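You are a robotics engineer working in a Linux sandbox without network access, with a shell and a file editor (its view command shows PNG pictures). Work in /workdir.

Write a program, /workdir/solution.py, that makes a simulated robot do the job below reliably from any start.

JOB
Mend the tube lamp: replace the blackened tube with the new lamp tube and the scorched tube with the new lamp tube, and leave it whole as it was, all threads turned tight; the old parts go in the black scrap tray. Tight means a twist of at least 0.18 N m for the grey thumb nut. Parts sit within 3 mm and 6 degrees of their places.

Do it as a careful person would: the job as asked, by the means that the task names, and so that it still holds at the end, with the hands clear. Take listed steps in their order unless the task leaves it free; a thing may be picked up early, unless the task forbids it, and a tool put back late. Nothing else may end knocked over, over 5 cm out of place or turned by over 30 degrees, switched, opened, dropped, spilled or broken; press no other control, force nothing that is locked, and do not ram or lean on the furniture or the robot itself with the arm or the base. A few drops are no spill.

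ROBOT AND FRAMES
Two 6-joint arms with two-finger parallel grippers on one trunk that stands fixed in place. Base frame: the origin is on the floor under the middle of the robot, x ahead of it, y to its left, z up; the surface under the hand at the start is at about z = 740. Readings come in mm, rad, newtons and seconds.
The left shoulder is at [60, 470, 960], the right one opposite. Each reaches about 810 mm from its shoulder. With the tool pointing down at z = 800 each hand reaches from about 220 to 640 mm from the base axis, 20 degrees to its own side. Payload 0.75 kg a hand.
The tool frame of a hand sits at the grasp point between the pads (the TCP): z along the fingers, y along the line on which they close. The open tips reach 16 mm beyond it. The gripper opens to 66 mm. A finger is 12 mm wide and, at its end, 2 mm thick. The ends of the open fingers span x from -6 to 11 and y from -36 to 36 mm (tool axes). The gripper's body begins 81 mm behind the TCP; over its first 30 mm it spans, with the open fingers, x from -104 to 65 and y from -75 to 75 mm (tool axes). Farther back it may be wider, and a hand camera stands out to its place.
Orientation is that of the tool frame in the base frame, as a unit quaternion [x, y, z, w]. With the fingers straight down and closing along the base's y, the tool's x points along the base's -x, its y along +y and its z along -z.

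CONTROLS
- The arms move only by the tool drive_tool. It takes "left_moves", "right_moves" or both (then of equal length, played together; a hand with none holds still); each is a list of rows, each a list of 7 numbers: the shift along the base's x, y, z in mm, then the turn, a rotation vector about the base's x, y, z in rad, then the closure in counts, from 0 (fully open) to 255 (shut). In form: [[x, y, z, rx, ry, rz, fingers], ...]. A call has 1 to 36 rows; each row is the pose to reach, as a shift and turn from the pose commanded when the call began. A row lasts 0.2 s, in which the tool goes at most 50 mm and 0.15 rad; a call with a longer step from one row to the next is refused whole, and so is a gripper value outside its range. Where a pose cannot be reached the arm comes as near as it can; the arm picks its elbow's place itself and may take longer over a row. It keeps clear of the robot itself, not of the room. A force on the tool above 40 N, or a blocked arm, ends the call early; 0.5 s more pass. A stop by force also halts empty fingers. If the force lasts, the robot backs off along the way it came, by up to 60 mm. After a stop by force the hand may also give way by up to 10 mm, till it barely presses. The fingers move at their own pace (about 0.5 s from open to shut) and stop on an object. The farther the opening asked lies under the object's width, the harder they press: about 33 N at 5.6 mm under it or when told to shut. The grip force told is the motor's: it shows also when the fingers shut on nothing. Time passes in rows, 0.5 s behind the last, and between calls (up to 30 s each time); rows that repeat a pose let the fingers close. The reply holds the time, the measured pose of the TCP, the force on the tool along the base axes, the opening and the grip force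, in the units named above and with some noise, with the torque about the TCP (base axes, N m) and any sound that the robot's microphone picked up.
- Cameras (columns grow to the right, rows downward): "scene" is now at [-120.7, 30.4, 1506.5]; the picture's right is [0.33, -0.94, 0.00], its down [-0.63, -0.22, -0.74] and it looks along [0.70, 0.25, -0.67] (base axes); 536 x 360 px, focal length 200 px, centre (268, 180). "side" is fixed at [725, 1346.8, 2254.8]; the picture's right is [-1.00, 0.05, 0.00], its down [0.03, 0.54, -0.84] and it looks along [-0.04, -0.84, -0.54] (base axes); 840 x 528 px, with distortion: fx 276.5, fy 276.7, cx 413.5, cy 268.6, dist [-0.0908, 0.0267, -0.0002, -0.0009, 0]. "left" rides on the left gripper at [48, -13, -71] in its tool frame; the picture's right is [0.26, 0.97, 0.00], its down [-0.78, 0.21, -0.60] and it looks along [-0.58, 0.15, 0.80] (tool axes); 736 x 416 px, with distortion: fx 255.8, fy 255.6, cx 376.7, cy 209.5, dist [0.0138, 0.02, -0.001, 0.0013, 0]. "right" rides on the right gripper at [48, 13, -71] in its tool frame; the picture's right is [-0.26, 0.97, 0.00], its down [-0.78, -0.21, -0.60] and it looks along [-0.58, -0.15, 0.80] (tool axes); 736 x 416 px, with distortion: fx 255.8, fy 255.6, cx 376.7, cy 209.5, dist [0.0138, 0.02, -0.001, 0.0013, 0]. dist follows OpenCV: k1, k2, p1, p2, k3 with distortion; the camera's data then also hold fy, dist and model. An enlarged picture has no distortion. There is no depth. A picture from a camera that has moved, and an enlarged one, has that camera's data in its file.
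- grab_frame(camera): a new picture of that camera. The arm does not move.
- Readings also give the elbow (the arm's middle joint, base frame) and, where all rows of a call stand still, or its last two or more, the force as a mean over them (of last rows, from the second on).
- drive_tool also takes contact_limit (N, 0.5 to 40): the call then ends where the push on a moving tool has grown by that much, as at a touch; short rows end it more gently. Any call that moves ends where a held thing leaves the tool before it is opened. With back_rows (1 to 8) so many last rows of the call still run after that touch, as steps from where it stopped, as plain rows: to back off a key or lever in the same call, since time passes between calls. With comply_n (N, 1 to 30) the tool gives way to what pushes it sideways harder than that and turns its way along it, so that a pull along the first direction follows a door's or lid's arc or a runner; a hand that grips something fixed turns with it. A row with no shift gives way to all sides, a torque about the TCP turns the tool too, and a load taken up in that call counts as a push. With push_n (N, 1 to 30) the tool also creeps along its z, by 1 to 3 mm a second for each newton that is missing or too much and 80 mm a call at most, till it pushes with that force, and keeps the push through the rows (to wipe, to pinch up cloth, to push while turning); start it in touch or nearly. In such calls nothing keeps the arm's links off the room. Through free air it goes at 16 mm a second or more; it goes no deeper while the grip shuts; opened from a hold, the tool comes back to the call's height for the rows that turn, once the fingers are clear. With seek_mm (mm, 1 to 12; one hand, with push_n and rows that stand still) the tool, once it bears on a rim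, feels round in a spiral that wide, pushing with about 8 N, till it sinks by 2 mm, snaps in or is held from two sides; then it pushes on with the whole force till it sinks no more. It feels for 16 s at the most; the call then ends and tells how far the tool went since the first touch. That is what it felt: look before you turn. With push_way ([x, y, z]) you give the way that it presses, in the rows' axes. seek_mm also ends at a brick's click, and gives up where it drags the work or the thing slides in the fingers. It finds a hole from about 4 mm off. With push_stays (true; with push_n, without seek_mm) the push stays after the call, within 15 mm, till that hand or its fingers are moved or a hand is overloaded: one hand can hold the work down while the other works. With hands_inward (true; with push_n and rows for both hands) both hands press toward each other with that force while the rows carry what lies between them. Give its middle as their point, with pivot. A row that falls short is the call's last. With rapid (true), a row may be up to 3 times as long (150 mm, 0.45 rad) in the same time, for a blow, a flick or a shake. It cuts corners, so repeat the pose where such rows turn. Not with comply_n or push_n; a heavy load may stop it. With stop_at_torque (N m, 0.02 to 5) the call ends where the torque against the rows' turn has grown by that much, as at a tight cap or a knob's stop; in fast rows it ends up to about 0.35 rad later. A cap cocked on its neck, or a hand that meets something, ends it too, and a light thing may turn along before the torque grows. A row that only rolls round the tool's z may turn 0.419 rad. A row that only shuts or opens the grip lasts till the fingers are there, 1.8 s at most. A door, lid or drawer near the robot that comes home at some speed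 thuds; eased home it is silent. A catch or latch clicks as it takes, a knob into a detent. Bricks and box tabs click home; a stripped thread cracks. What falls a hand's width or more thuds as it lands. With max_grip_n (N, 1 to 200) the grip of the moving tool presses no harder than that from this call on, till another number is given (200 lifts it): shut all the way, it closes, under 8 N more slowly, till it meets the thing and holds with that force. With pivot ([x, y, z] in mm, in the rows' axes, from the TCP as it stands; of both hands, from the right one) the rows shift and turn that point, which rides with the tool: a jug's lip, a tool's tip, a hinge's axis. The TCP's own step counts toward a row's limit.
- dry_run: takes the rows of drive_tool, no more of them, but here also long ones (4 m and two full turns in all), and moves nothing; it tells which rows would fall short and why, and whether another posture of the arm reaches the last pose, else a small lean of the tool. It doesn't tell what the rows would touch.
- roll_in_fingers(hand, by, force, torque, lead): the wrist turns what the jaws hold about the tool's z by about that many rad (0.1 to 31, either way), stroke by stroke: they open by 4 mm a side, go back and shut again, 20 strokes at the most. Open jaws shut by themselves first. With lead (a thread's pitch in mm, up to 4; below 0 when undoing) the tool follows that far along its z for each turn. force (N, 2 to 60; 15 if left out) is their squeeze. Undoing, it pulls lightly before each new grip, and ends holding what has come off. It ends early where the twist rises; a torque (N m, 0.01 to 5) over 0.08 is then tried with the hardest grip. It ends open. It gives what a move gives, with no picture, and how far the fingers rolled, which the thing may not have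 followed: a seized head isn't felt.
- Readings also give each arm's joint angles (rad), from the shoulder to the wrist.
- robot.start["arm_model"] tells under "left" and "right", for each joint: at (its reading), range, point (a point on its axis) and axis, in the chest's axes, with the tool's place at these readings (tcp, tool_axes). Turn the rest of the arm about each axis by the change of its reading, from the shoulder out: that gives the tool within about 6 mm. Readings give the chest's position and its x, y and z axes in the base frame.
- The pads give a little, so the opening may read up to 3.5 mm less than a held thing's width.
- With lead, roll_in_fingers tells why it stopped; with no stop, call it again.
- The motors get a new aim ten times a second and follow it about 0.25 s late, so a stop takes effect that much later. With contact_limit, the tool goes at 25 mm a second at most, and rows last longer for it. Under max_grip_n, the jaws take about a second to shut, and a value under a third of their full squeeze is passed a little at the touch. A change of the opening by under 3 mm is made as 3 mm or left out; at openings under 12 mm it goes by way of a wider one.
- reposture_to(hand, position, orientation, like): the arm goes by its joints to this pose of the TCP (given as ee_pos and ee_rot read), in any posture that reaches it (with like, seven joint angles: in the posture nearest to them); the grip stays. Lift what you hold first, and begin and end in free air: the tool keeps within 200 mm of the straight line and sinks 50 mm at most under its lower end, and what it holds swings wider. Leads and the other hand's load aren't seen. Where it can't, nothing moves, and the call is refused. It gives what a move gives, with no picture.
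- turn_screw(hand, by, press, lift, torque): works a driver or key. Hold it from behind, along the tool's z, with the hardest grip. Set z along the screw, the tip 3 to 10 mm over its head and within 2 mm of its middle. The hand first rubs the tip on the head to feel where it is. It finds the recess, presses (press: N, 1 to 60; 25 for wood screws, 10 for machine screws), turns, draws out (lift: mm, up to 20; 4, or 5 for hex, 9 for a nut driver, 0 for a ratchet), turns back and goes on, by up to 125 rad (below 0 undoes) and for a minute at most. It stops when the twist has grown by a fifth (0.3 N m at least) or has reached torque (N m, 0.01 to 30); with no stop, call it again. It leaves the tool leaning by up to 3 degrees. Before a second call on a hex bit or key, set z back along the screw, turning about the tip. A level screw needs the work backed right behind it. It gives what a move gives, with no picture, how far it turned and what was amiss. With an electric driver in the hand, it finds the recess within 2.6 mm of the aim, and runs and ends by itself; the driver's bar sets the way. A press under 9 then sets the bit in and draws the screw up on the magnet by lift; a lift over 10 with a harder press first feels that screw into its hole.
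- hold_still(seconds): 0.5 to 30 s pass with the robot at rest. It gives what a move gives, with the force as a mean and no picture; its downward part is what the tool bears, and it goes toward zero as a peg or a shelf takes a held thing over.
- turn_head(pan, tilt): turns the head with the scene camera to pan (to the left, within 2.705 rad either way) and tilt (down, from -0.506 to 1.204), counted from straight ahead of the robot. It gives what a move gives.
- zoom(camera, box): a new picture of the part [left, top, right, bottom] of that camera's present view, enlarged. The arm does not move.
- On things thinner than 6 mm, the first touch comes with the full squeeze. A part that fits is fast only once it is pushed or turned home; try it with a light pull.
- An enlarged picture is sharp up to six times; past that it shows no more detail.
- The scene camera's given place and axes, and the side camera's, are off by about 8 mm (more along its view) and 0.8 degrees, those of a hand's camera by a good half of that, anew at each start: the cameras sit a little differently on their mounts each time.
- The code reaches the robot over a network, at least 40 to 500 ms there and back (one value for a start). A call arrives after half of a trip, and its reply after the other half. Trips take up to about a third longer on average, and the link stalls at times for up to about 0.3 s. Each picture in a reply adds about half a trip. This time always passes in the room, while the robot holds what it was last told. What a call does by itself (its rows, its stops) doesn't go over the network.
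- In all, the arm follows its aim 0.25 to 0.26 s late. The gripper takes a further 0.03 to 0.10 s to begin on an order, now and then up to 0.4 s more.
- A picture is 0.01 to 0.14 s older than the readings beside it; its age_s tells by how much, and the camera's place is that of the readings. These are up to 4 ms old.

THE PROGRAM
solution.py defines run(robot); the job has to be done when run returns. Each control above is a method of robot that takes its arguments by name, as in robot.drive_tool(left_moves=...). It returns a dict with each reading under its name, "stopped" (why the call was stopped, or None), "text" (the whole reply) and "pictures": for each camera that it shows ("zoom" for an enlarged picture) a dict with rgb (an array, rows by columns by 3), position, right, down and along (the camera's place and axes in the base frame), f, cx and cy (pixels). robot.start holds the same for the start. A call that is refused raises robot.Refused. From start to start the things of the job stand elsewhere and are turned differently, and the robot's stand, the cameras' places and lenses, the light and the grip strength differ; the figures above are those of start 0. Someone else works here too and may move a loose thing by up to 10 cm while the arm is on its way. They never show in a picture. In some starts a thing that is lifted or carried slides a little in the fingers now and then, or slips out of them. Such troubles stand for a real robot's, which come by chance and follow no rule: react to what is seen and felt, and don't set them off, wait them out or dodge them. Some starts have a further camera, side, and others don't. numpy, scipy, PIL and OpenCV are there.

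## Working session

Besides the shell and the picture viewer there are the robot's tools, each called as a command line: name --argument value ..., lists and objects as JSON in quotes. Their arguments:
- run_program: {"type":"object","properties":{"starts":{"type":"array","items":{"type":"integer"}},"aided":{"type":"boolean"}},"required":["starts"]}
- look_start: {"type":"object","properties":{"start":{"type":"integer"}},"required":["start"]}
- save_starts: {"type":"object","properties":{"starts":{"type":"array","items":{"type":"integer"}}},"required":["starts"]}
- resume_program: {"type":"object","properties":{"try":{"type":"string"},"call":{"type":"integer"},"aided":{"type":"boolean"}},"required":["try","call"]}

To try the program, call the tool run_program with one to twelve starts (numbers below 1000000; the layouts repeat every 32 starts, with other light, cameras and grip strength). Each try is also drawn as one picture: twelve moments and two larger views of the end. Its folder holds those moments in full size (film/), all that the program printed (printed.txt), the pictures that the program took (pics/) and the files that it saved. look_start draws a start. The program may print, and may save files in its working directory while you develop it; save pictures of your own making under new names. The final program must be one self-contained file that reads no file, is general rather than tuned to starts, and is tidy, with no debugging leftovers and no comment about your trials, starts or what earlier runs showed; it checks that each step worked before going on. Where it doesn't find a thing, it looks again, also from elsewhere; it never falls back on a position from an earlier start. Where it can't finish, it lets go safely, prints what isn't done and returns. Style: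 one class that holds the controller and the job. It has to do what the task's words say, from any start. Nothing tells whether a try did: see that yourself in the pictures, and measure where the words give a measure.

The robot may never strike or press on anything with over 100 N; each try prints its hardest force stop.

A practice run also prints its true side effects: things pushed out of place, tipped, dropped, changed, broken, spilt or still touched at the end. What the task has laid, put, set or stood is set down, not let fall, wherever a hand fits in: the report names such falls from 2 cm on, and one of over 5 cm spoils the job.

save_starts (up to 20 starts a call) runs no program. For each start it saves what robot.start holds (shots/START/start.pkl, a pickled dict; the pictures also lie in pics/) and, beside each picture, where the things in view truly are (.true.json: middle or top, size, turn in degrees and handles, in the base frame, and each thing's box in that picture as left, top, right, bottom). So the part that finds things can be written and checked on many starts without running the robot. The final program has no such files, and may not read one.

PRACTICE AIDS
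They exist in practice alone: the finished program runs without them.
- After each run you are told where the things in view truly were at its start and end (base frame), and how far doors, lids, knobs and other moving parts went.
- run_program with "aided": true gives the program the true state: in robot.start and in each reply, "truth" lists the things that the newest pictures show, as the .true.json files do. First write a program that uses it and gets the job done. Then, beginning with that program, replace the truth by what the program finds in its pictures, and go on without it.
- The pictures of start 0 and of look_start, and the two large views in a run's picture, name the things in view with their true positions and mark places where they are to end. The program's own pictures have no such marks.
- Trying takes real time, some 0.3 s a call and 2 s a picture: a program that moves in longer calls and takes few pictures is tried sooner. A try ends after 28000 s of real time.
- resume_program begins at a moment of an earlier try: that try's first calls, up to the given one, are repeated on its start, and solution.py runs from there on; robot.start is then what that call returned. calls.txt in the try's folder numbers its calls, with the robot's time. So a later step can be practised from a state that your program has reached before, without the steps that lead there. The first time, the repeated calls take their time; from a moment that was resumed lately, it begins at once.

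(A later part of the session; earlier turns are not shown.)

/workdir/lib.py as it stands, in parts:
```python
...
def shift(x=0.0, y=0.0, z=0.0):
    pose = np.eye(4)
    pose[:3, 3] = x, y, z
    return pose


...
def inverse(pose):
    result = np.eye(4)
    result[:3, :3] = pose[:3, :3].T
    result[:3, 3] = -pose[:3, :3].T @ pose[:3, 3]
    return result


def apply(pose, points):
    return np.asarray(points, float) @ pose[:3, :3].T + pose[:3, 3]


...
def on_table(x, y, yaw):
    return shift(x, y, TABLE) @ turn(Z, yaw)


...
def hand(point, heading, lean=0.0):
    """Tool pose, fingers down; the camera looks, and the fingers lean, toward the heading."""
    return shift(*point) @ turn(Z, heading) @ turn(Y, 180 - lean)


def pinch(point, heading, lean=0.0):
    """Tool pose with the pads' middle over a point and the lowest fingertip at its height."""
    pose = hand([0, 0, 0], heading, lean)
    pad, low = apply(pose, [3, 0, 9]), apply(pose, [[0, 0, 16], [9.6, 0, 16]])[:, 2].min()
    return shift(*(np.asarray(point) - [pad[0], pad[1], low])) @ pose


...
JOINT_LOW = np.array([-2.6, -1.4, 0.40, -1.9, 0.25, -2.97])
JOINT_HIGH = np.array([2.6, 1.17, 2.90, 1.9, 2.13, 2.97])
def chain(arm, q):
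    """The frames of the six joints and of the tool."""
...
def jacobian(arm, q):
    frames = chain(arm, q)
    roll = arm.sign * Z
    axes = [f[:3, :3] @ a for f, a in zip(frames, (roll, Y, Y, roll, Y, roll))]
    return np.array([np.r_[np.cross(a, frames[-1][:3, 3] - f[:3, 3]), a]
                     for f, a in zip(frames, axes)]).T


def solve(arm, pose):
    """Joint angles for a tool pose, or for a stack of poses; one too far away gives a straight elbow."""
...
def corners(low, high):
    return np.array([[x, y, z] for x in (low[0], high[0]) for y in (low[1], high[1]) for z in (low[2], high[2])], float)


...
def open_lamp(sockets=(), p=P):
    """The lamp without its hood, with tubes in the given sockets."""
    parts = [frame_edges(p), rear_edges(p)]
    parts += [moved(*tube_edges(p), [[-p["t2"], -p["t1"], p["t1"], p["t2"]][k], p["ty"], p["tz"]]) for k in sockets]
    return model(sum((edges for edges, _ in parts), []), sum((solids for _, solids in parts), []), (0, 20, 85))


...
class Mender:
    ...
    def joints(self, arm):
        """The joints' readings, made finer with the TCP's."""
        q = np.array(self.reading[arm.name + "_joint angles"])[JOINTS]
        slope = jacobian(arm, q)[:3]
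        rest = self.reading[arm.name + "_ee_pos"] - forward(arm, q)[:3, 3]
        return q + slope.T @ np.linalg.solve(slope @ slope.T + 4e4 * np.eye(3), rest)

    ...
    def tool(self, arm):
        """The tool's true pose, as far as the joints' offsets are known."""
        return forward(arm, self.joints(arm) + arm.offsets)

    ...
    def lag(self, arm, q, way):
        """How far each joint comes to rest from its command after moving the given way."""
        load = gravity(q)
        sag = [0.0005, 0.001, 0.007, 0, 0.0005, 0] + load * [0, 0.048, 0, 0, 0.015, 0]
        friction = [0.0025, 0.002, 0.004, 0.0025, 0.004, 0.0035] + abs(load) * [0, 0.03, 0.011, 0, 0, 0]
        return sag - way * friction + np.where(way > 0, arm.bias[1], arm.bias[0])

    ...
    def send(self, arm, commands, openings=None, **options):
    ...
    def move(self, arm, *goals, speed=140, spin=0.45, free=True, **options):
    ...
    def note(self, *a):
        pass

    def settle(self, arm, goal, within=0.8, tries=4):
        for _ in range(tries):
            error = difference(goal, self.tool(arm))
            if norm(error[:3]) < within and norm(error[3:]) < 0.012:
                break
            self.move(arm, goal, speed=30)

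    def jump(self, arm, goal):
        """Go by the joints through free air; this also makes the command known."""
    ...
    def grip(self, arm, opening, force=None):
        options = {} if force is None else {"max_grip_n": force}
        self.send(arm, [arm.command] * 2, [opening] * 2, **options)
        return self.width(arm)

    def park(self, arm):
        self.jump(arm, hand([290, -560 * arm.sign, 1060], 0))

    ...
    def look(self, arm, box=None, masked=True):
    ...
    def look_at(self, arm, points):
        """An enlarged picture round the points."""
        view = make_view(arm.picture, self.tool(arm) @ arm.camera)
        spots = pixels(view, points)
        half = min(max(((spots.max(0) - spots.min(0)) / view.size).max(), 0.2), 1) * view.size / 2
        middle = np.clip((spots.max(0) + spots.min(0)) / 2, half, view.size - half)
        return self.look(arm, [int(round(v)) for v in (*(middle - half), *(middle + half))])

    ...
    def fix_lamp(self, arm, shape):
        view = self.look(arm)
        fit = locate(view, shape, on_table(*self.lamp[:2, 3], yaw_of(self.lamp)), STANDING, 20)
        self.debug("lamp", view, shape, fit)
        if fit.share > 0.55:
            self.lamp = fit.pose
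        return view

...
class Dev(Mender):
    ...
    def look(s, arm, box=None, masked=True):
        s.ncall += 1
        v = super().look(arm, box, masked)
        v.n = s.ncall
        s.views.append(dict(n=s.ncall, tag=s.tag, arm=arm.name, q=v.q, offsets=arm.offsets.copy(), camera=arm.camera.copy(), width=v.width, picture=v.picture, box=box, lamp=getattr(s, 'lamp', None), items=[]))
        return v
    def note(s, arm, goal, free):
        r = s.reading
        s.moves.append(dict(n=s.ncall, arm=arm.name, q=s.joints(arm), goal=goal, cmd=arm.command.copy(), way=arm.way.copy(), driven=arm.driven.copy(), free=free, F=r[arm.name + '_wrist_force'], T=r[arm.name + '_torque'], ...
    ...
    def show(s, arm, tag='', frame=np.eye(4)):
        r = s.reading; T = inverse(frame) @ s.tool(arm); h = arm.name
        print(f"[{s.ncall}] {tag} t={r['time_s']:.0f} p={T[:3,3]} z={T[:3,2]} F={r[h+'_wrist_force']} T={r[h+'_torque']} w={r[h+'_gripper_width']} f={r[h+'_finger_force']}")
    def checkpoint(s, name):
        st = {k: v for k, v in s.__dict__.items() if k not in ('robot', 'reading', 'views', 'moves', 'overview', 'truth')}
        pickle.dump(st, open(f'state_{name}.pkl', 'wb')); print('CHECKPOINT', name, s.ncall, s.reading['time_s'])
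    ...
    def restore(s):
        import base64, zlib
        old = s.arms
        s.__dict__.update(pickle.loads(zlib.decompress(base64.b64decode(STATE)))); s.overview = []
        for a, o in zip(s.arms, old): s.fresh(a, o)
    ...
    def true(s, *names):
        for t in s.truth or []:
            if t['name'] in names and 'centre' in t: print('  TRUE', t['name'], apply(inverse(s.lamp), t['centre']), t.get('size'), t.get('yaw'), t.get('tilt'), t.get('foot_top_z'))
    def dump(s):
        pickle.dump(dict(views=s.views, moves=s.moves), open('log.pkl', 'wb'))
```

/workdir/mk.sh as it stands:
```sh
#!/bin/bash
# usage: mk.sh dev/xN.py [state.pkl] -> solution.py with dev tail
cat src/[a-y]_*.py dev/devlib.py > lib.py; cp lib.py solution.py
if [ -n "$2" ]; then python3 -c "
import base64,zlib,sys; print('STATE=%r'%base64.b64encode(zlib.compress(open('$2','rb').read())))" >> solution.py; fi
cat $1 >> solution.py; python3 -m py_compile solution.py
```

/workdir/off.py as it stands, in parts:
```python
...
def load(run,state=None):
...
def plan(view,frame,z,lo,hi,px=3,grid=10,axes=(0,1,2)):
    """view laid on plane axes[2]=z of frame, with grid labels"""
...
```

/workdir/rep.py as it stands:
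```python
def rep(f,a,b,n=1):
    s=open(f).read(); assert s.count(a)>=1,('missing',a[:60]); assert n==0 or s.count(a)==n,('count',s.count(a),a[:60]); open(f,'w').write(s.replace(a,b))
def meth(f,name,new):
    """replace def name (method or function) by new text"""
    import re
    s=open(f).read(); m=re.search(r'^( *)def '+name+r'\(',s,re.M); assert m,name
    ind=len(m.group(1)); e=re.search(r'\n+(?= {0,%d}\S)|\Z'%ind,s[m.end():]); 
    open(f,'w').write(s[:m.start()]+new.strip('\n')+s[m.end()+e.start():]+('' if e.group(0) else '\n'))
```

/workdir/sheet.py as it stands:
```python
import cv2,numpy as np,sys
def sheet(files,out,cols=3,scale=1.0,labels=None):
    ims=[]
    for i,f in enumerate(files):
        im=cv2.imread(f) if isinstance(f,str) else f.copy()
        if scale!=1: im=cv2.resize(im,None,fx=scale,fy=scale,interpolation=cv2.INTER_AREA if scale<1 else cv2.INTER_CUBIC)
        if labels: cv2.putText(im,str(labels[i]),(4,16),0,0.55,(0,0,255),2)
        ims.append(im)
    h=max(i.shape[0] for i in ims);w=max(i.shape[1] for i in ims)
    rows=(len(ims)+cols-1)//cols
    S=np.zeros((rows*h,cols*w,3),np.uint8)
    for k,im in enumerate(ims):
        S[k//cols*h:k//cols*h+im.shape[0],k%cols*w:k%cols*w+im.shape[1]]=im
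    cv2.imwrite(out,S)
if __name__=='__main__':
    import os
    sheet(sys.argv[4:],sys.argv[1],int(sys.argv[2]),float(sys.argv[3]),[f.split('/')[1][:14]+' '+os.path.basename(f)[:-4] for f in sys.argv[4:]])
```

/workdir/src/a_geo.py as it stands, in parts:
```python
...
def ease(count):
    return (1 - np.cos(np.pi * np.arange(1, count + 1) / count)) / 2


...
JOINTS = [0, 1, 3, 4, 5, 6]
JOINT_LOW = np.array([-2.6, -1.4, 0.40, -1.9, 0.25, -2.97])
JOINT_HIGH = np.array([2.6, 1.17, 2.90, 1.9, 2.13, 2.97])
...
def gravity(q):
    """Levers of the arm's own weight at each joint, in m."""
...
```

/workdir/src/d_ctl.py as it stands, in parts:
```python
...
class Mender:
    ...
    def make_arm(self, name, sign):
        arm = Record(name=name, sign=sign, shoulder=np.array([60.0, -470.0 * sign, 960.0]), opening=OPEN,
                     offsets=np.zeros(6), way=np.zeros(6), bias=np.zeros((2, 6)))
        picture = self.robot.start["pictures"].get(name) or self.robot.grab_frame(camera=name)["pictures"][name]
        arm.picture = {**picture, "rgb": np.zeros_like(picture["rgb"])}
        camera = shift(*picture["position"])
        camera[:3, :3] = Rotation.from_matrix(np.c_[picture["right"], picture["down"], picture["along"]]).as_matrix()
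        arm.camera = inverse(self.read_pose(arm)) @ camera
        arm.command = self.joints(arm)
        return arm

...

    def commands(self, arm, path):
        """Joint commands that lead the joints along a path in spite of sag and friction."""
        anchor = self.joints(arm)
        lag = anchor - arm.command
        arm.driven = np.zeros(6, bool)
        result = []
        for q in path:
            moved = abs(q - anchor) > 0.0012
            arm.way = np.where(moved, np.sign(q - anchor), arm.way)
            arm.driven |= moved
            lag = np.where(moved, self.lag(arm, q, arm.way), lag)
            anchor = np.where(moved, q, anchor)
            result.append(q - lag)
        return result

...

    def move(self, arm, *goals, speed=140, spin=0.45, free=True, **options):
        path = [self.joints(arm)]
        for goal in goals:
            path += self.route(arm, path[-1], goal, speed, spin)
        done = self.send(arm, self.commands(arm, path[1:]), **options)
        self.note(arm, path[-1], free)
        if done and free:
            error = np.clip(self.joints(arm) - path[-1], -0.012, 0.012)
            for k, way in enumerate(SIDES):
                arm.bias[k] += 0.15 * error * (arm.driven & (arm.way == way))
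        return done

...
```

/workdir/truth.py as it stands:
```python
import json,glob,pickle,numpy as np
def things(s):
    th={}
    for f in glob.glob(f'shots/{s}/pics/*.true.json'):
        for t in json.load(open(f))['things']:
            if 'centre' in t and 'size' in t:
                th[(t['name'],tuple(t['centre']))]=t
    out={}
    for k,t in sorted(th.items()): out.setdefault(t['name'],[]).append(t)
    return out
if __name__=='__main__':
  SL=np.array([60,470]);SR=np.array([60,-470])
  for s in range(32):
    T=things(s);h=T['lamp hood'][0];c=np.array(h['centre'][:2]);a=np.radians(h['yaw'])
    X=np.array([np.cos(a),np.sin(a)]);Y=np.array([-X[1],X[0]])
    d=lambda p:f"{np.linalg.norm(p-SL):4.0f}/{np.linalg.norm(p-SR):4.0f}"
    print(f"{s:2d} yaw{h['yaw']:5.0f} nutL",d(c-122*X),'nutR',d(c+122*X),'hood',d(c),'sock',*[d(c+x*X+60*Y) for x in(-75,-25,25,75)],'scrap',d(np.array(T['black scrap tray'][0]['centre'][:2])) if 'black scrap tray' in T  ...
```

View /workdir/v/a.png

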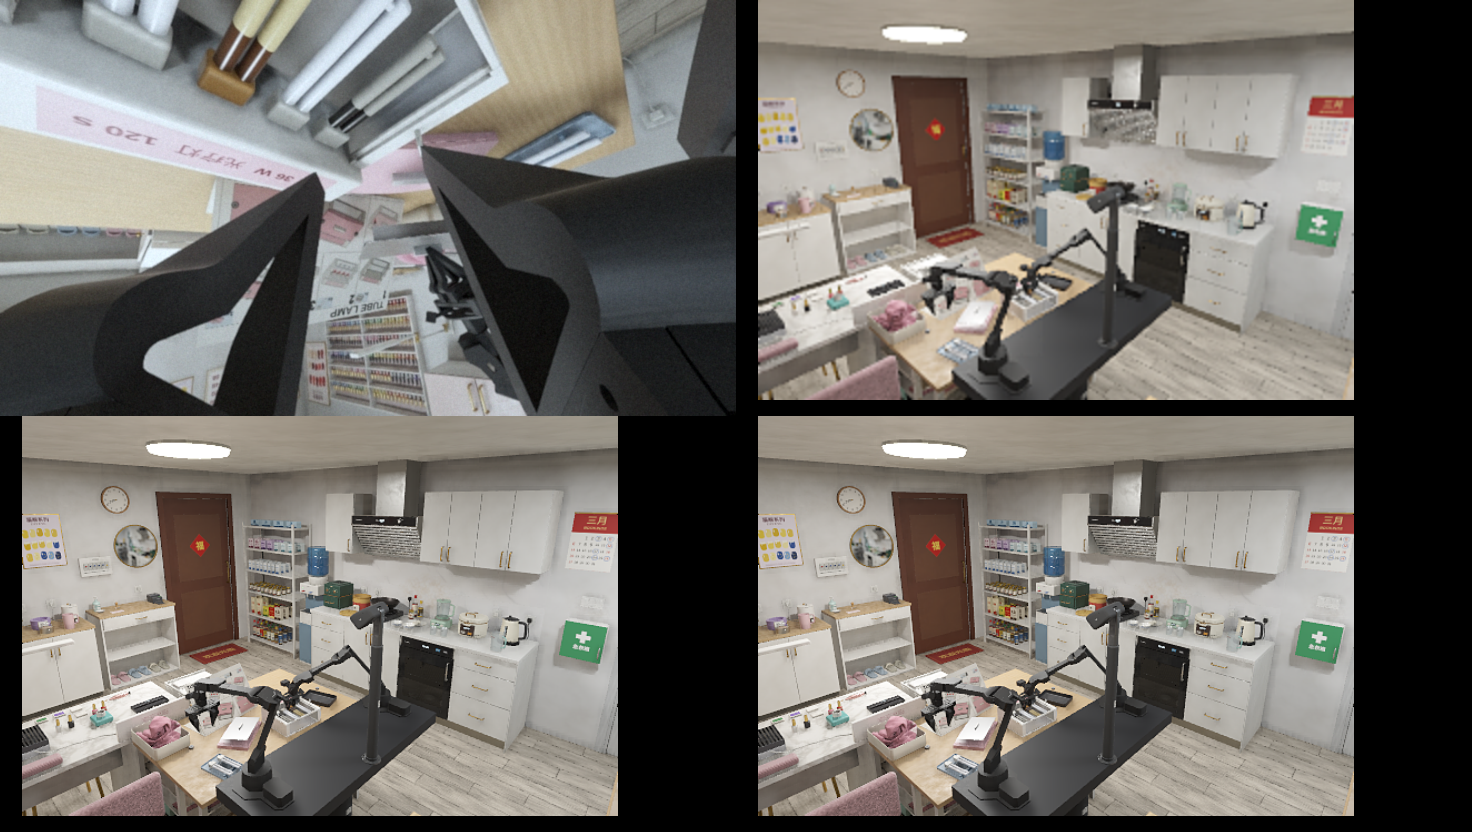

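```bash
cd /workdir && cat > t6.py <<'E'
from off import *
from truth import things
def arms():
    return [Record(name=n,sign=s,shoulder=np.array([60,-470.*s,960]),offsets=np.zeros(6)) for n,s in (('left',-1),('right',1))]
def mg(a,p):
    q=solve(a,p); return np.minimum(q-JOINT_LOW,JOINT_HIGH-q).min(-1)
def lampof(s):
    h=things(s)['lamp hood'][0]; return on_table(*h['centre'][:2],h['yaw'])
if __name__=='__main__':
  for s in range(32):
    L=lampof(s); out=f'{s:2d}'
    for x in (-75,-25,25,75):
        o=''
        for a in arms():
            ok=[l for l in (20,25,30,35,40,50) if min(mg(a,L@shift(z=z,y=y)@pinch([x,73,59],90,l)) for z,y in((0,8),(60,-18)))>0.05]
            o+=f' {a.name[0]}{ok[0] if ok else "--"}'
        out+=' |'+o
    out+='  hood'
    for a in arms():
        ok=[l for l in (0,10,20,30,40) for h in (0,180) if min(mg(a,L@shift(z=z)@pinch([0,0,119],h,l)) for z in(-30,60))>0.05]
        out+=f' {a.name[0]}{ok[0] if ok else "--"}'
    out+='  hold'
    for a in arms():
        sd=a.sign
        for p in ([sd*123,-60,88],[sd*123,50,88],[sd*115,105,108],[sd*40,105,108]):
            w=apply(L,p); az=np.degrees(np.arctan2(*(w-a.shoulder)[1::-1]))
            ok=[l for l in range(0,81,10) if mg(a,pinch(w,az,l))>0.02]
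            out+=f' {ok[0] if ok else "--":>2}'
        out+=' /'
    print(out)
E
./py t6.py
```

```text
 0 | l20 r-- | l20 r-- | l20 r-- | l20 r20  hood l0 r30  hold  0  0  0 10 /  0  0  0 20 /
 1 | l20 r-- | l20 r-- | l20 r30 | l20 r20  hood l0 r20  hold  0  0  0  0 /  0  0 10 20 /
 2 | l20 r-- | l20 r-- | l20 r-- | l20 r--  hood l0 r40  hold  0  0  0  0 /  0 10 20 40 /
 3 | l20 r20 | l35 r20 | l-- r20 | l-- r20  hood l20 r0  hold  0  0 10 30 /  0  0  0  0 /
 4 | l20 r-- | l20 r-- | l20 r20 | l35 r20  hood l0 r10  hold  0  0  0  0 /  0  0  0 20 /
 5 | l20 r-- | l20 r-- | l20 r-- | l20 r40  hood l0 r--  hold  0  0  0  0 /  0 20 30 50 /
 6 | l20 r-- | l20 r-- | l20 r25 | l20 r20  hood l0 r20  hold  0  0  0  0 /  0  0  0 20 /
 7 | l30 r25 | l-- r20 | l-- r20 | l-- r20  hood l30 r0  hold  0 10 20 30 /  0  0  0 10 /
 8 | l20 r30 | l20 r20 | l20 r20 | l-- r20  hood l0 r0  hold  0  0  0 10 /  0  0  0  0 /
 9 | l20 r-- | l20 r-- | l20 r-- | l20 r--  hood l0 r--  hold  0  0  0  0 / 40 -- -- -- /
10 | l20 r-- | l20 r-- | l20 r-- | l20 r25  hood l0 r30  hold  0  0  0  0 /  0  0 10 30 /
11 | l20 r-- | l20 r-- | l20 r-- | l20 r--  hood l0 r--  hold  0  0 20 10 / 20  0  0 20 /
12 | l20 r-- | l20 r-- | l20 r-- | l20 r20  hood l0 r30  hold  0  0  0 10 /  0  0 10 30 /
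13 | l20 r-- | l20 r35 | l20 r20 | l-- r20  hood l0 r10  hold  0  0  0  0 /  0  0 10 20 /
14 | l20 r-- | l20 r-- | l20 r-- | l20 r--  hood l0 r--  hold  0  0  0  0 / 10 30 40 -- /
15 | l20 r-- | l20 r-- | l20 r-- | l20 r--  hood l0 r30  hold  0  0  0  0 /  0  0 10 30 /
16 | l20 r-- | l20 r-- | l20 r-- | l20 r--  hood l0 r40  hold  0  0  0  0 /  0  0  0 20 /
17 | l20 r-- | l20 r-- | l20 r-- | l20 r--  hood l0 r--  hold  0  0  0  0 / 10 30 50 -- /
18 | l20 r-- | l20 r-- | l20 r-- | l20 r--  hood l0 r--  hold  0  0  0  0 / 20 20 30 -- /
19 | l20 r-- | l20 r-- | l20 r-- | l20 r--  hood l0 r40  hold  0  0 10 10 /  0  0  0 20 /
20 | l20 r-- | l20 r-- | l20 r-- | l20 r--  hood l0 r--  hold  0  0  0  0 / -- -- -- -- /
21 | l20 r-- | l20 r-- | l20 r-- | l20 r35  hood l0 r30  hold  0  0  0  0 /  0  0 10 30 /
22 | l20 r-- | l20 r-- | l20 r-- | l20 r--  hood l0 r--  hold  0  0  0  0 / 20 50 -- -- /
23 | l20 r-- | l20 r-- | l20 r-- | l20 r--  hood l0 r--  hold  0  0 10  0 / 30 20 20 40 /
24 | l20 r-- | l20 r-- | l20 r40 | l20 r20  hood l0 r30  hold  0  0  0  0 /  0  0 20 30 /
25 | l20 r-- | l20 r-- | l20 r-- | l20 r--  hood l0 r--  hold  0  0  0  0 /  0 30 40 -- /
26 | l20 r-- | l20 r-- | l20 r50 | l-- r35  hood l0 r--  hold  0  0  0  0 /  0 20 30 40 /
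27 | l20 r-- | l20 r-- | l20 r-- | l20 r--  hood l0 r--  hold  0  0  0  0 / 10 40 -- -- /
28 | l20 r-- | l20 r-- | l20 r-- | l-- r--  hood l0 r--  hold  0  0  0  0 / 10 40 -- 60 /
29 | l20 r-- | l20 r-- | l20 r-- | l20 r--  hood l0 r--  hold  0  0  0  0 / 10 50 -- -- /
30 | l20 r-- | l20 r50 | l-- r50 | l-- r50  hood l10 r--  hold  0  0  0  0 / 10 40 -- -- /
31 | l20 r-- | l20 r-- | l20 r20 | l40 r20  hood l0 r10  hold  0  0  0 10 /  0  0  0 10 /
```

```bash
cd /workdir && cat > dev/x6.py <<'E'
KK = np.array([70, 400, 220, 45, 130, 15.])
def exert(m, arm, q, force):
    give = jacobian(arm, q)[:3].T @ force / 1000 / KK
    arm.way = np.where(abs(give) > 0.001, np.sign(give), arm.way)
    cmd = q + give - m.lag(arm, q, arm.way)
    m.send(arm, [arm.command + (cmd - arm.command) * s for s in (0.5, 1, 1)]); m.note(arm, q, False)
def run(robot):
    m = Dev(robot); m.restore()
    try:
        arm, hold = m.right, m.left; grip = pinch([25, 73, 59], 90, 20); F = m.lamp.copy(); G = F @ shift(*grip[:3, 3])
        spot = F @ pinch([-75, 115, 108], 20, 45)
        m.grip(hold, 0, 200); m.jump(hold, shift(y=100, z=140) @ spot); m.move(hold, shift(z=12) @ spot); m.look(hold); m.look(arm)
        m.move(hold, shift(z=-2) @ spot, speed=15, free=False); m.show(hold, 'touch', shift(*spot[:3, 3])); q = m.joints(hold)
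        for f in (5, 10, 15, 20, 25):
            exert(m, hold, q, -f * Z); m.show(hold, f'press {f}', shift(*spot[:3, 3]))
        m.move(arm, F @ shift(y=-17) @ grip); m.settle(arm, F @ shift(y=-17) @ grip, .6)
        for y in [-10, -5]:
            m.move(arm, F @ shift(y=y) @ grip, speed=15, free=False); m.show(arm, f'push {y}', G)
        for f in (3, 6, 8, 10, 12, 14, 17, 20, 24):
            exert(m, arm, m.joints(arm), f * F[:3, 1]); m.show(arm, f'force {f}', G)
            if f in (10, 17, 24): m.look(arm); m.true('tube lamp', 'scorched tube'); m.show(hold, 'holder', shift(*spot[:3, 3]))
        for f in (10, 0, -3, -5, -7, -9, -11, -13, -16, -20):
            exert(m, arm, m.joints(arm), f * F[:3, 1]); m.show(arm, f'force {f}', G)
            if apply(inverse(G), m.tool(arm)[:3, 3])[1] < -4: break
        m.look(arm); m.true('tube lamp', 'scorched tube')
        m.move(arm, F @ shift(y=-18) @ grip, speed=20)
        exert(m, hold, q, -8 * Z); m.move(hold, shift(z=30) @ spot, shift(y=100, z=140) @ spot); m.park(hold); m.grip(hold, 66)
        m.move(arm, F @ shift(y=-18, z=130) @ grip, speed=60); m.look(arm); m.true('tube lamp', 'scorched tube')
        m.tag = 'shape'
        m.jump(arm, hand([330, -260, 1000], 90, 53))
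        for heading in (-90, 0, 90):
            m.jump(hold, hand([400, 130, 980], heading, 0)); m.look_at(arm, m.tool(hold)[:3, 3] + corners((-110, 0, -30), (110, 0, 260)))
        m.park(hold); m.checkpoint('end')
    finally: m.dump()
E
./mk.sh dev/x6.py runs/020_start3/state_end.pkl
```

```text
(no output)
```

resume_program --try "020_start3" --call 296 --aided true

```text
start 3: the program ran to its end; ended at 611 s after 56 calls; force stops 0; side effects: lamp dead2 is still touched; picture: runs/022_start3/film.png
truly, at the start (base frame, mm): tube lamp middle [409.0, -81.0, 799.0], turned -96.0 degrees; lamp hood middle [376.0, -77.0, 851.0], turned -96.0 degrees; lamp tube middle [342.0, 474.0, 762.0], turned -80.0 degrees; lamp tube middle [353.0, 417.0, 762.0], turned -80.0 degrees; grey thumb nut middle [388.0, 44.0, 855.0], turned -96.0 degrees; grey thumb nut middle [364.0, -199.0, 855.0], turned -96.0 degrees; black scrap tray top [473.0, -378.0, 744.0], turned -75.0 degrees; black scrap tray middle [473.0, -378.0, 755.0], turned -75.0 degrees
truly, at the end (base frame, mm): tube lamp middle [435.0, -101.0, 799.0], turned -82.0 degrees; lamp reflector middle [520.0, 215.0, 784.0], turned -57.0 degrees; lamp hood middle [522.0, 220.0, 763.0], turned -56.0 degrees; lamp tube middle [342.0, 474.0, 762.0], turned -80.0 degrees; lamp tube middle [420.0, -78.0, 806.0], turned -82.0 degrees; lamp tube middle [353.0, 417.0, 762.0], turned -80.0 degrees; lamp tube middle [433.0, -177.0, 806.0], turned -82.0 degrees; grey thumb nut middle [615.0, 469.0, 747.0], turned -73.0 degrees; blackened tube middle [413.0, -29.0, 806.0], turned -82.0 degrees; scorched tube middle [332.0, -271.0, 942.0], turned 0.0 degrees; black scrap tray top [473.0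, -378.0, 744.0], turned -75.0 degrees; black scrap tray middle [473.0, -378.0, 755.0], turned -75.0 degrees; blue tube tray middle [351.0, 446.0, 752.0], turned -80.0 degrees
ce 17 t=566 p=[ 4.29 15.38  2.59] z=[-0.03  0.37 -0.93] F=[-10.0, 4.2, -14.4] T=[-0.08, 0.44, 0.14] w=30.8 f=33.1
  TRUE tube lamp [ 8.72 50.37 60.07] [264.0, 235.0, 119.0] -89.0 1 [740.0, 863.0]
  TRUE scorched tube [32.83 40.78 68.05] [32.0, 20.0, 153.0] -91.0 89 [798.0, 820.0]
[318] holder t=566 p=[ 1.19  3.6  -0.33] z=[ 0.18 -0.68 -0.71] F=[7.3, -8.0, 24.6] T=[-0.19, -0.02, -0.09] w=0.0 f=25.6
[319] force 20 t=568 p=[ 6.22 25.52  4.93] z=[-0.04  0.39 -0.92] F=[-9.2, 7.1, -15.3] T=[-0.24, 0.39, 0.21] w=30.9 f=33.3
[320] force 24 t=569 p=[ 8.73 36.33  8.26] z=[-0.05  0.41 -0.91] F=[-12.2, 6.0, -18.8] T=[-0.33, 0.24, 0.46] w=31.0 f=32.9
  TRUE tube lamp [19.7  70.59 65.11] [264.0, 235.0, 119.0] -80.0 3 [739.0, 872.0]
  TRUE scorched tube [42.51 63.88 75.1 ] [32.0, 20.0, 153.0] -83.0 88 [803.0, 828.0]
[321] holder t=569 p=[2.59 5.08 1.07] z=[ 0.18 -0.68 -0.71] F=[4.5, -4.2, 23.9] T=[-0.22, -0.11, 0.09] w=0.0 f=26.2
[322] force 10 t=571 p=[ 7.78 37.9   8.84] z=[-0.05  0.42 -0.91] F=[-4.0, 6.1, -10.9] T=[-0.05, 0.32, 0.01] w=31.0 f=32.7
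[323] force 0 t=572 p=[ 7.87 37.88  8.49] z=[-0.05  0.41 -0.91] F=[1.7, 1.3, -8.1] T=[0.06, 0.08, 0.12] w=31.0 f=32.8
[324] force -3 t=574 p=[ 9.97 35.34  4.77] z=[-0.05  0.4  -0.91] F=[8.9, 4.7, -7.9] T=[0.26, -0.07, 0.0] w=30.9 f=32.6
[325] force -5 t=575 p=[10.71 32.25  1.75] z=[-0.05  0.39 -0.92] F=[5.2, -0.4, 2.0] T=[0.38, -0.09, -0.11] w=30.9 f=32.6
[326] force -7 t=576 p=[10.77 31.16  0.98] z=[-0.05  0.39 -0.92] F=[6.5, -0.1, 7.2] T=[0.12, -0.42, 0.05] w=30.9 f=33.4
[327] force -9 t=578 p=[ 5.2  19.26 -1.87] z=[-0.05  0.37 -0.93] F=[3.1, -1.4, 4.7] T=[0.11, -0.05, -0.03] w=30.8 f=33.1
[328] force -11 t=579 p=[ 5.85 17.25 -3.27] z=[-0.05  0.36 -0.93] F=[9.7, -1.6, 5.1] T=[0.17, -0.12, -0.03] w=30.8 f=33.3
[329] force -13 t=580 p=[ 6.9  15.68 -4.22] z=[-0.05  0.36 -0.93] F=[13.9, -0.5, 8.0] T=[0.11, 0.06, -0.16] w=30.8 f=33.0
[330] force -16 t=581 p=[ 9.26 11.14 -6.36] z=[-0.04  0.34 -0.94] F=[10.1, -7.1, 8.8] T=[0.33, -0.06, 0.12] w=30.8 f=33.0
[331] force -20 t=583 p=[12.21  5.62 -8.84] z=[-0.03  0.31 -0.95] F=[13.5, -6.8, 9.7] T=[0.39, 0.02, 0.11] w=30.8 f=32.6
  TRUE tube lamp [21.89 68.82 58.11] [264.0, 235.0, 119.0] -80.0 0 [740.0, 859.0]
  TRUE scorched tube [42.92 30.78 59.02] [32.0, 20.0, 153.0] -90.0 86 [785.0, 816.0]
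  TRUE tube lamp [18.22 65.43 58.1 ] [264.0, 235.0, 119.0] -82.0 0 [740.0, 859.0]
  TRUE scorched tube [ 23.38  15.46 163.99] [32.0, 20.0, 153.0] -96.0 126 [852.0, 958.0]
CHECKPOINT end 347 611.2
```

```bash
cd /workdir && head -24 runs/022_start3/printed.txt; ./py - <<'E'
from off import *
V,S=load('022_start3','end')
sel=[v for v in V if v.tag=='shape']
ims=[]
for v,h in zip(sel,(-90,0,90)):
    fr=shift(400,130,980)
    ims.append(plan(v,fr,0,(-130,-30),(130,270),px=2.2,axes=(0,2,1)))
sheet(ims,'v/a.png',3,1,[-90,0,90])
E
```

```text
[298] touch t=542 p=[-0.05  0.34 -0.81] z=[ 0.17 -0.69 -0.71] F=[0.2, 0.1, 3.5] T=[0.1, 0.14, -0.16] w=0.0 f=26.0
[299] press 5 t=543 p=[-0.12  0.28 -0.93] z=[ 0.17 -0.69 -0.71] F=[0.7, -3.0, 9.9] T=[-0.19, -0.06, 0.08] w=0.0 f=25.9
[300] press 10 t=544 p=[-0.27  0.43 -0.76] z=[ 0.17 -0.69 -0.71] F=[6.9, -5.2, 10.8] T=[-0.25, 0.01, 0.0] w=0.0 f=25.6
[301] press 15 t=546 p=[-0.27  0.36 -0.89] z=[ 0.17 -0.69 -0.71] F=[4.3, -6.3, 14.1] T=[-0.25, -0.26, 0.14] w=0.0 f=25.5
[302] press 20 t=547 p=[-0.47  0.61 -0.77] z=[ 0.17 -0.68 -0.71] F=[9.5, -11.3, 16.1] T=[-0.34, 0.03, -0.02] w=0.0 f=25.7
[303] press 25 t=548 p=[-0.77  0.55 -0.92] z=[ 0.18 -0.68 -0.71] F=[9.4, -10.9, 21.4] T=[-0.45, -0.24, 0.16] w=0.0 f=26.0
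[308] push -10 t=556 p=[ -0.15 -11.12  -0.75] z=[-0.    0.34 -0.94] F=[-5.1, -5.5, 1.1] T=[0.11, -0.12, 0.11] w=30.8 f=32.8
[309] push -5 t=557 p=[ 0.04 -4.85  0.03] z=[-0.    0.34 -0.94] F=[-5.1, -5.7, 1.5] T=[0.1, -0.11, 0.06] w=30.8 f=33.0
[310] force 3 t=558 p=[ 0.24 -2.27  0.13] z=[-0.01  0.34 -0.94] F=[-4.9, -3.2, 0.3] T=[-0.11, 0.03, 0.0] w=30.8 f=33.5
[311] force 6 t=560 p=[ 0.42 -1.32 -0.15] z=[-0.01  0.34 -0.94] F=[-5.1, 0.3, -7.8] T=[-0.14, 0.16, -0.1] w=30.8 f=33.2
[312] force 8 t=561 p=[ 0.69 -0.13 -0.11] z=[-0.01  0.34 -0.94] F=[-6.6, 2.8, -9.3] T=[-0.15, 0.2, 0.0] w=30.8 f=32.7
[313] force 10 t=562 p=[1.06 1.65 0.26] z=[-0.01  0.35 -0.94] F=[-7.6, 3.1, -10.4] T=[-0.1, 0.41, -0.05] w=30.8 f=33.4
  TRUE tube lamp [ 0.9  38.5  59.05] [264.0, 235.0, 119.0] -94.0 0 [740.0, 859.0]
  TRUE scorched tube [26.32 26.03 66.02] [32.0, 20.0, 153.0] -94.0 90 [796.0, 817.0]
[314] holder t=562 p=[-0.53  1.81 -0.88] z=[ 0.18 -0.68 -0.71] F=[8.5, -9.2, 19.8] T=[-0.35, -0.08, 0.11] w=0.0 f=26.2
[315] force 12 t=564 p=[1.96 5.07 0.55] z=[-0.02  0.35 -0.94] F=[-8.1, 2.6, -11.8] T=[0.03, 0.34, 0.11] w=30.8 f=33.2
[316] force 14 t=565 p=[3.   9.59 1.43] z=[-0.02  0.36 -0.93] F=[-10.3, 3.6, -11.4] T=[-0.01, 0.38, 0.07] w=30.8 f=32.9
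[317] force 17 t=566 p=[ 4.29 15.38  2.59] z=[-0.03  0.37 -0.93] F=[-10.0, 4.2, -14.4] T=[-0.08, 0.44, 0.14] w=30.8 f=33.1
  TRUE tube lamp [ 8.72 50.37 60.07] [264.0, 235.0, 119.0] -89.0 1 [740.0, 863.0]
  TRUE scorched tube [32.83 40.78 68.05] [32.0, 20.0, 153.0] -91.0 89 [798.0, 820.0]
[318] holder t=566 p=[ 1.19  3.6  -0.33] z=[ 0.18 -0.68 -0.71] F=[7.3, -8.0, 24.6] T=[-0.19, -0.02, -0.09] w=0.0 f=25.6
[319] force 20 t=568 p=[ 6.22 25.52  4.93] z=[-0.04  0.39 -0.92] F=[-9.2, 7.1, -15.3] T=[-0.24, 0.39, 0.21] w=30.9 f=33.3
[320] force 24 t=569 p=[ 8.73 36.33  8.26] z=[-0.05  0.41 -0.91] F=[-12.2, 6.0, -18.8] T=[-0.33, 0.24, 0.46] w=31.0 f=32.9
  TRUE tube lamp [19.7  70.59 65.11] [264.0, 235.0, 119.0] -80.0 3 [739.0, 872.0]
```

View /workdir/v/a.png

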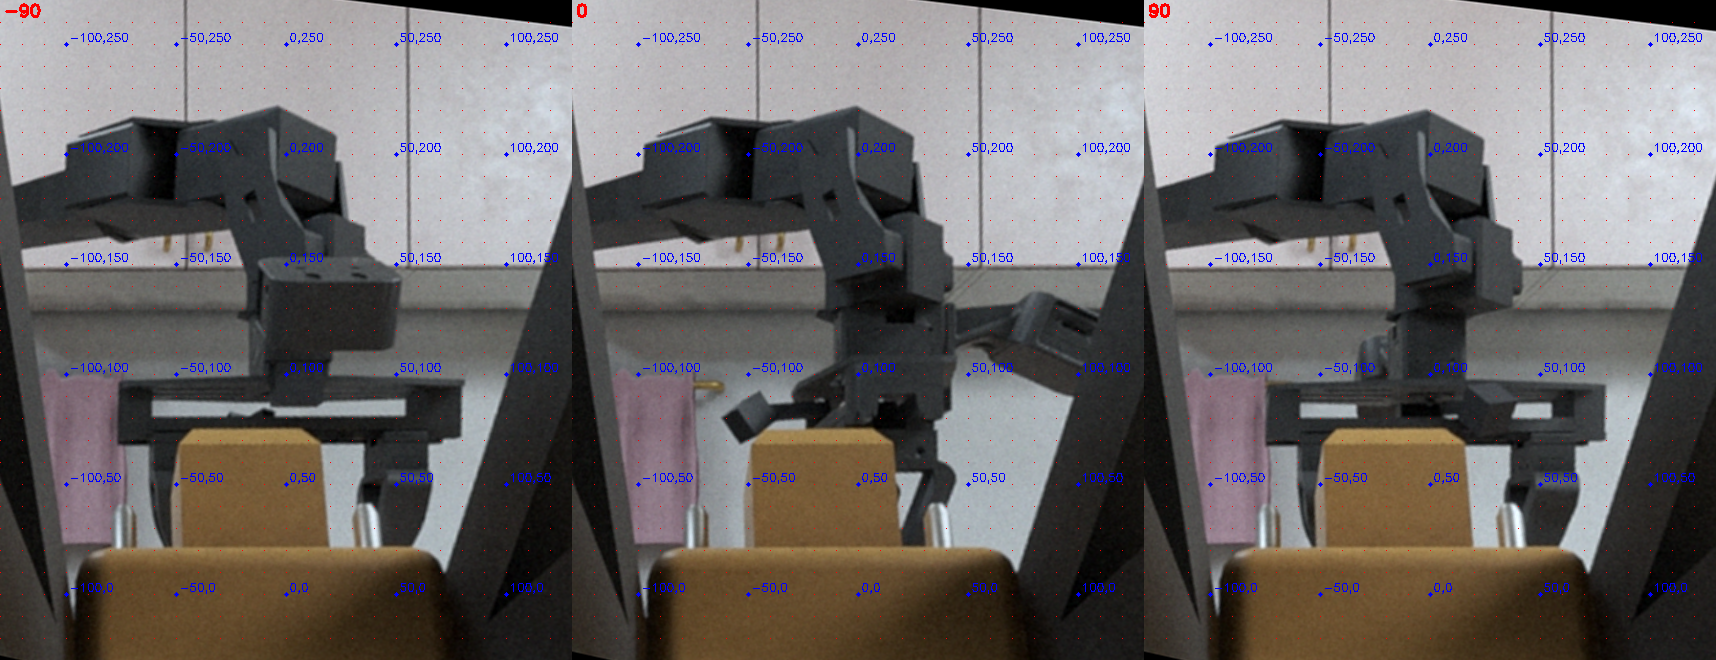

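```bash
cd /workdir && cat > t5.py <<'E'
from off import *
np.set_printoptions(precision=2,suppress=True,linewidth=170)
def grav(a,q):
    fr=chain(a,q); roll=a.sign*Z
    axes=[f[:3,:3]@x for f,x in zip(fr,(roll,Y,Y,roll,Y,roll))]
    cols=[]
    for k,p in ((1,[30,0,200]),(2,[0,0,150]),(4,[0,0,0]),(6,[0,0,-100]),(6,[-100,0,-100])):
        w=apply(fr[k],p); cols.append([np.cross(axes[j],w-fr[j][:3,3])[2]/1000 if j<=k else 0 for j in range(6)])
    return np.array(cols).T
for runs in (['015_start1','016_start1'],['015_start3','016_start3','019_start3','020_start3','021_start3','022_start3']):
  M=sum([pickle.load(open(f'runs/{r}/log.pkl','rb'))['moves'] for r in runs],[])
  for mode in ('ls','3j','full','damp'):
   for name,sign in (('left',-1),('right',1)):
    a=Record(name=name,sign=sign,shoulder=np.array([60,-470.*sign,960]))
    A=[];b=[]
    for m in [m for m in M if m['arm']==name]:
        J=jacobian(a,m['q']); J[:3]/=1000
        if mode=='ls': Pn=np.linalg.pinv(J[:3].T)
        if mode=='3j': Pn=np.c_[np.linalg.inv(J[:3,:3].T),np.zeros((3,3))]
        if mode=='full': Pn=np.linalg.inv(J.T)[:3]
        if mode=='damp': Pn=(np.linalg.inv(J@J.T+1e-3*np.eye(6))@J)[:3]
        A.append(np.c_[-Pn*(m['cmd']-m['q']),Pn@grav(a,m['q'])]); b.append(m['F'])
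    A=np.concatenate(A);b=np.concatenate(b);w=np.ones(len(b))
    for _ in range(8):
        c=np.linalg.lstsq(A*w[:,None],b*w,rcond=None)[0]; r=b-A@c; s=1.48*np.median(abs(r)); w=1/np.sqrt(1+(r/(2*s))**2)
    print(runs[0],mode,name,c,f'{s:.2f} of {1.48*np.median(abs(b)):.2f}')
E
./py t5.py
```

```text
015_start1 ls left [  -6.22  120.88  297.39  100.82  203.77    0.    128.46 -181.38   69.69   29.41    0.2 ] 2.66 of 5.03
015_start1 ls right [  43.69   79.87  324.09   39.12   82.8    -0.    218.62 -308.27  159.42    8.59   -3.96] 1.89 of 4.88
015_start1 3j left [  0.16  90.04 106.96   0.     0.    -0.   -11.81  11.89 -51.13  48.19   0.53] 2.19 of 5.03
015_start1 3j right [ 17.4   44.43 138.65  -0.     0.     0.    58.27 -87.78  40.75  12.3   -4.52] 2.21 of 4.88
015_start1 full left [ 35.85  80.96  77.33 -31.24 -41.23 -22.11  -6.77   8.85  -0.87  -0.87  -0.87] 1.46 of 5.03
015_start1 full right [ 17.83  81.82  56.69  47.97 -66.28  -1.52 -22.2   32.47  -4.91  -4.91  -4.91] 1.79 of 4.88
015_start1 damp left [  36.99   87.26   83.14  -38.67  -26.14  -25.73   -3.93    6.25 -632.01  691.91  -61.1 ] 1.39 of 5.03
015_start1 damp right [   15.15    92.38    74.45   -52.08   -30.34    -1.73   -21.48    34.12 -1881.44  1257.1    608.79] 1.44 of 4.88
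015_start3 ls left [  -4.63  152.74  277.23 -208.77   98.79   -0.     38.    -56.24   40.77   -0.69   -4.32] 3.19 of 6.07
015_start3 ls right [ 56.39 118.49 262.25 -46.22 170.44  -0.    65.   -88.95  34.11  14.07   1.65] 2.31 of 5.62
015_start3 3j left [ 29.62  92.97 105.64  -0.    -0.    -0.   -38.14  49.98 -32.56  11.1   -0.72] 3.25 of 6.07
015_start3 3j right [ 61.67  89.25 107.21   0.     0.    -0.   -22.42  31.15 -28.15  15.27  -0.35] 2.30 of 5.62
015_start3 full left [  24.07   85.84   48.57 -118.39  -34.41    5.37  -14.25   25.81   -3.88   -3.88   -3.88] 2.46 of 6.07
015_start3 full right [  48.54  105.56   59.5  -121.23  -78.6    -3.71  -59.2    83.92  -13.39  -13.39  -13.39] 1.79 of 5.62
015_start3 damp left [  27.97   96.72   65.32 -112.71  -37.51    6.83  -16.84   29.76 -298.1   488.14 -203.37] 2.20 of 6.07
015_start3 damp right [   50.67   110.71    69.37  -115.43   -53.66    -2.71   -48.96    72.74 -2132.58  2556.17  -458.34] 1.61 of 5.62
```

```bash
cd /workdir && cat > t5.py <<'E'
from off import *
np.set_printoptions(precision=2,suppress=True,linewidth=170)
M=pickle.load(open(f'runs/022_start3/log.pkl','rb'))['moves']
for m in M:
    if 297<m['n']<304 or 308<m['n']<332:
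        sign=1 if m['arm']=='right' else -1
        a=Record(name=m['arm'],sign=sign,shoulder=np.array([60,-470.*sign,960]))
        J=jacobian(a,m['q']); J[:3]/=1000
        print(m['n'],m['arm'][0],np.round((m['cmd']-m['q'])*1000),-J.T@np.r_[m['F'],m['T']],-J[3:].T@m['T'])
E
./py t5.py
```

```text
298 l [-2. -5. -0.  6. -9. -3.] [-0.02  2.08  1.21 -0.18  0.03  0.04] [-0.16 -0.17 -0.17  0.05 -0.23  0.04]
299 l [ -3.   0.   8. -12.   7.   1.] [-0.87  6.77  4.7  -1.04  0.95 -0.05] [ 0.08  0.17  0.17 -0.13  0.14 -0.05]
300 l [ -3.   9.  15. -20.   9.   3.] [ 1.11  7.92  6.68 -1.14  2.12 -0.05] [ 0.    0.16  0.16 -0.18  0.06 -0.05]
301 l [ -3.  17.  24. -27.  13.  10.] [-0.48 10.12  7.84 -1.43  2.14  0.03] [ 0.14  0.36  0.36 -0.07  0.35  0.03]
302 l [ -4.  26.  32. -28.  15.   6.] [-0.27 11.94 10.4  -1.98  3.06 -0.07] [-0.02  0.2   0.2  -0.24  0.06 -0.07]
303 l [ -6.  37.  36. -34.  25.   8.] [ 0.04 15.58 12.66 -2.27  3.73 -0.04] [ 0.16  0.48  0.48 -0.23  0.4  -0.04]
309 r [ -1.  -5. -15.  -5.   5.   0.] [ 0.2  -0.14 -2.05 -0.15 -1.25  0.02] [-0.06  0.15  0.15  0.05  0.15  0.02]
310 r [-15.  -8. -13. -12.  -3.   9.] [-0.59 -0.73 -1.94 -0.35 -1.07  0.04] [ 0.   -0.1  -0.1   0.04 -0.11  0.04]
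311 r [-35. -37. -20. -20.  -4.   0.] [-1.89 -4.74 -3.59 -1.1  -0.81 -0.04] [ 0.1  -0.21 -0.21 -0.08 -0.22 -0.04]
312 r [-46. -37. -22. -25.  -4.   6.] [-3.5  -5.44 -3.75 -1.47 -0.53  0.06] [ 0.   -0.24 -0.24 -0.05 -0.21  0.06]
313 r [-57. -37. -22. -29.  -6.   8.] [-3.93 -6.19 -4.33 -1.85 -0.67 -0.01] [ 0.05 -0.34 -0.34 -0.24 -0.28 -0.01]
315 r [-65. -38. -24. -34.  -3.  16.] [-4.08 -6.91 -4.89 -1.87 -0.67  0.09] [-0.11 -0.2  -0.2  -0.18 -0.09  0.09]
316 r [-77. -38. -26. -33.  -3.  14.] [-5.23 -6.88 -5.1  -2.2  -0.74  0.07] [-0.07 -0.26 -0.26 -0.2  -0.15  0.07]
317 r [-92. -38. -30. -38.   0.  22.] [-5.44 -8.53 -5.96 -2.28 -0.79  0.16] [-0.14 -0.35 -0.35 -0.16 -0.21  0.16]
319 r [-102.  -40.  -29.  -41.    6.   47.] [-6.41 -8.83 -5.54 -2.23 -0.37  0.28] [-0.21 -0.44 -0.44  0.   -0.3   0.28]
320 r [-124.  -40.  -31.  -47.    0.   65.] [ -7.31 -11.18  -7.72  -2.37  -0.9    0.55] [-0.46 -0.4  -0.4   0.28 -0.2   0.55]
322 r [-58. -39. -21. -24.  -4.   8.] [-3.99 -5.99 -3.17 -1.52  0.12  0.02] [-0.01 -0.26 -0.26 -0.16 -0.18  0.02]
323 r [ -2. -37. -14.  -7.  -5.   6.] [-0.06 -4.16 -1.89 -0.32  0.07  0.08] [-0.12 -0.01 -0.01 -0.02  0.06  0.08]
324 r [ 21. -36.  -7.   1.   7.  -9.] [ 1.21 -2.76  0.98  0.19  1.46 -0.11] [ 0.    0.24  0.24 -0.11  0.24 -0.11]
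325 r [ 29.  -6.  -3.   7.   6. -22.] [ 2.12  1.88  2.09  0.46  0.75 -0.25] [ 0.11  0.34  0.34 -0.22  0.31 -0.25]
326 r [ 41.  -5.   5.  17.   5. -10.] [2.3  4.88 4.13 1.27 1.13 0.01] [-0.05  0.38  0.38  0.22  0.31  0.01]
327 r [33. -5.  6.  5. -5. -5.] [ 1.71  2.79  1.93  0.6   0.3  -0.07] [ 0.03  0.12  0.12 -0.05  0.1  -0.07]
328 r [ 65.  -5.  10.  22.   2. -15.] [ 4.17  3.7   3.62  1.38  0.91 -0.09] [ 0.03  0.21  0.21 -0.04  0.19 -0.09]
329 r [ 78.  -1.   7.  28.   9. -20.] [ 5.37  5.61  5.61  1.75  1.42 -0.19] [ 0.16  0.04  0.04 -0.19  0.01 -0.19]
330 r [ 92.  -1.   8.  29.  -0. -10.] [ 6.28  5.16  3.46  1.9   0.3  -0.  ] [-0.12  0.29  0.29 -0.08  0.34 -0.  ]
331 r [115.  -0.  13.  31.  -4. -10.] [ 7.32  5.95  4.56  2.24  0.73 -0.03] [-0.11  0.28  0.28 -0.17  0.34 -0.03]
```

```bash
cd /workdir
./py - <<'E'
from rep import *
rep('src/a_geo.py','JOINT_LOW =','STIFFNESS = np.array([62.0, 300, 300, 60, 160, 9])\nJOINT_LOW =')
rep('src/d_ctl.py','way=np.zeros(6), bias','way=np.zeros(6), give=np.zeros(6), bias')
meth('src/d_ctl.py','commands','''
    def commands(self, arm, path, force=(0, 0, 0)):
        """Joint commands that lead the joints along a path in spite of sag and friction, and end with a push."""
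        anchor = self.joints(arm)
        lag = anchor - arm.command + arm.give
        give = jacobian(arm, path[-1])[:3].T @ force / 1000 / STIFFNESS
        arm.driven = np.zeros(6, bool)
        result = []
        for q, share in zip(path, ease(len(path))):
            moved = abs(q - anchor) > 0.0012
            arm.way = np.where(moved, np.sign(q - anchor), arm.way)
            arm.driven |= moved
            lag = np.where(moved, self.lag(arm, q, arm.way), lag)
            anchor = np.where(moved, q, anchor)
            result.append(q - lag + arm.give + share * (give - arm.give))
        arm.give = give
        return result
''')
rep('src/d_ctl.py','spin=0.45, free=True, **options','spin=0.45, free=True, force=(0, 0, 0), **options')
rep('src/d_ctl.py','done = self.send(arm, self.commands(arm, path[1:]), **options)','done = self.send(arm, self.commands(arm, path[1:], force), **options)')
E
cat > dev/x6.py <<'E'
def run(robot):
    m = Dev(robot); m.restore()
    try:
        arm = m.right; grip = pinch([25, 73, 59], 90, 20); shape = open_lamp((0, 1, 3))
        for down, top in ((0, 12), (8, 18), (0, 6)):
            m.move(arm, m.lamp @ shift(y=-17) @ grip); m.fix_lamp(arm, shape); F = m.lamp.copy(); G = F @ shift(*grip[:3, 3])
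            depth = lambda: apply(inverse(G), m.tool(arm)[:3, 3])[1]
            m.settle(arm, F @ shift(y=-17) @ grip, .6)
            m.move(arm, F @ shift(y=-6) @ grip, speed=15, free=False); m.show(arm, 'in', G)
            for f in range(0, top + 1, 2):
                m.move(arm, F @ shift(y=depth() + 2) @ grip, speed=15, free=False, force=f * F[:3, 1] - down * Z); m.show(arm, f'force {f} down {down}', G)
                if depth() > 4: break
            m.move(arm, m.tool(arm), free=False); m.fix_lamp(arm, shape); m.true('tube lamp', 'scorched tube'); F = m.lamp.copy(); G = F @ shift(*grip[:3, 3])
            for f in range(0, 20, 2):
                m.move(arm, F @ shift(y=depth() - 2) @ grip, speed=15, free=False, force=-f * F[:3, 1] - down * Z); m.show(arm, f'force -{f}', G)
                if depth() < -5: break
            m.look(arm); m.true('tube lamp', 'scorched tube')
        m.checkpoint('end')
    finally: m.dump()
E
./mk.sh dev/x6.py runs/020_start3/state_end.pkl
```

```text
(no output)
```

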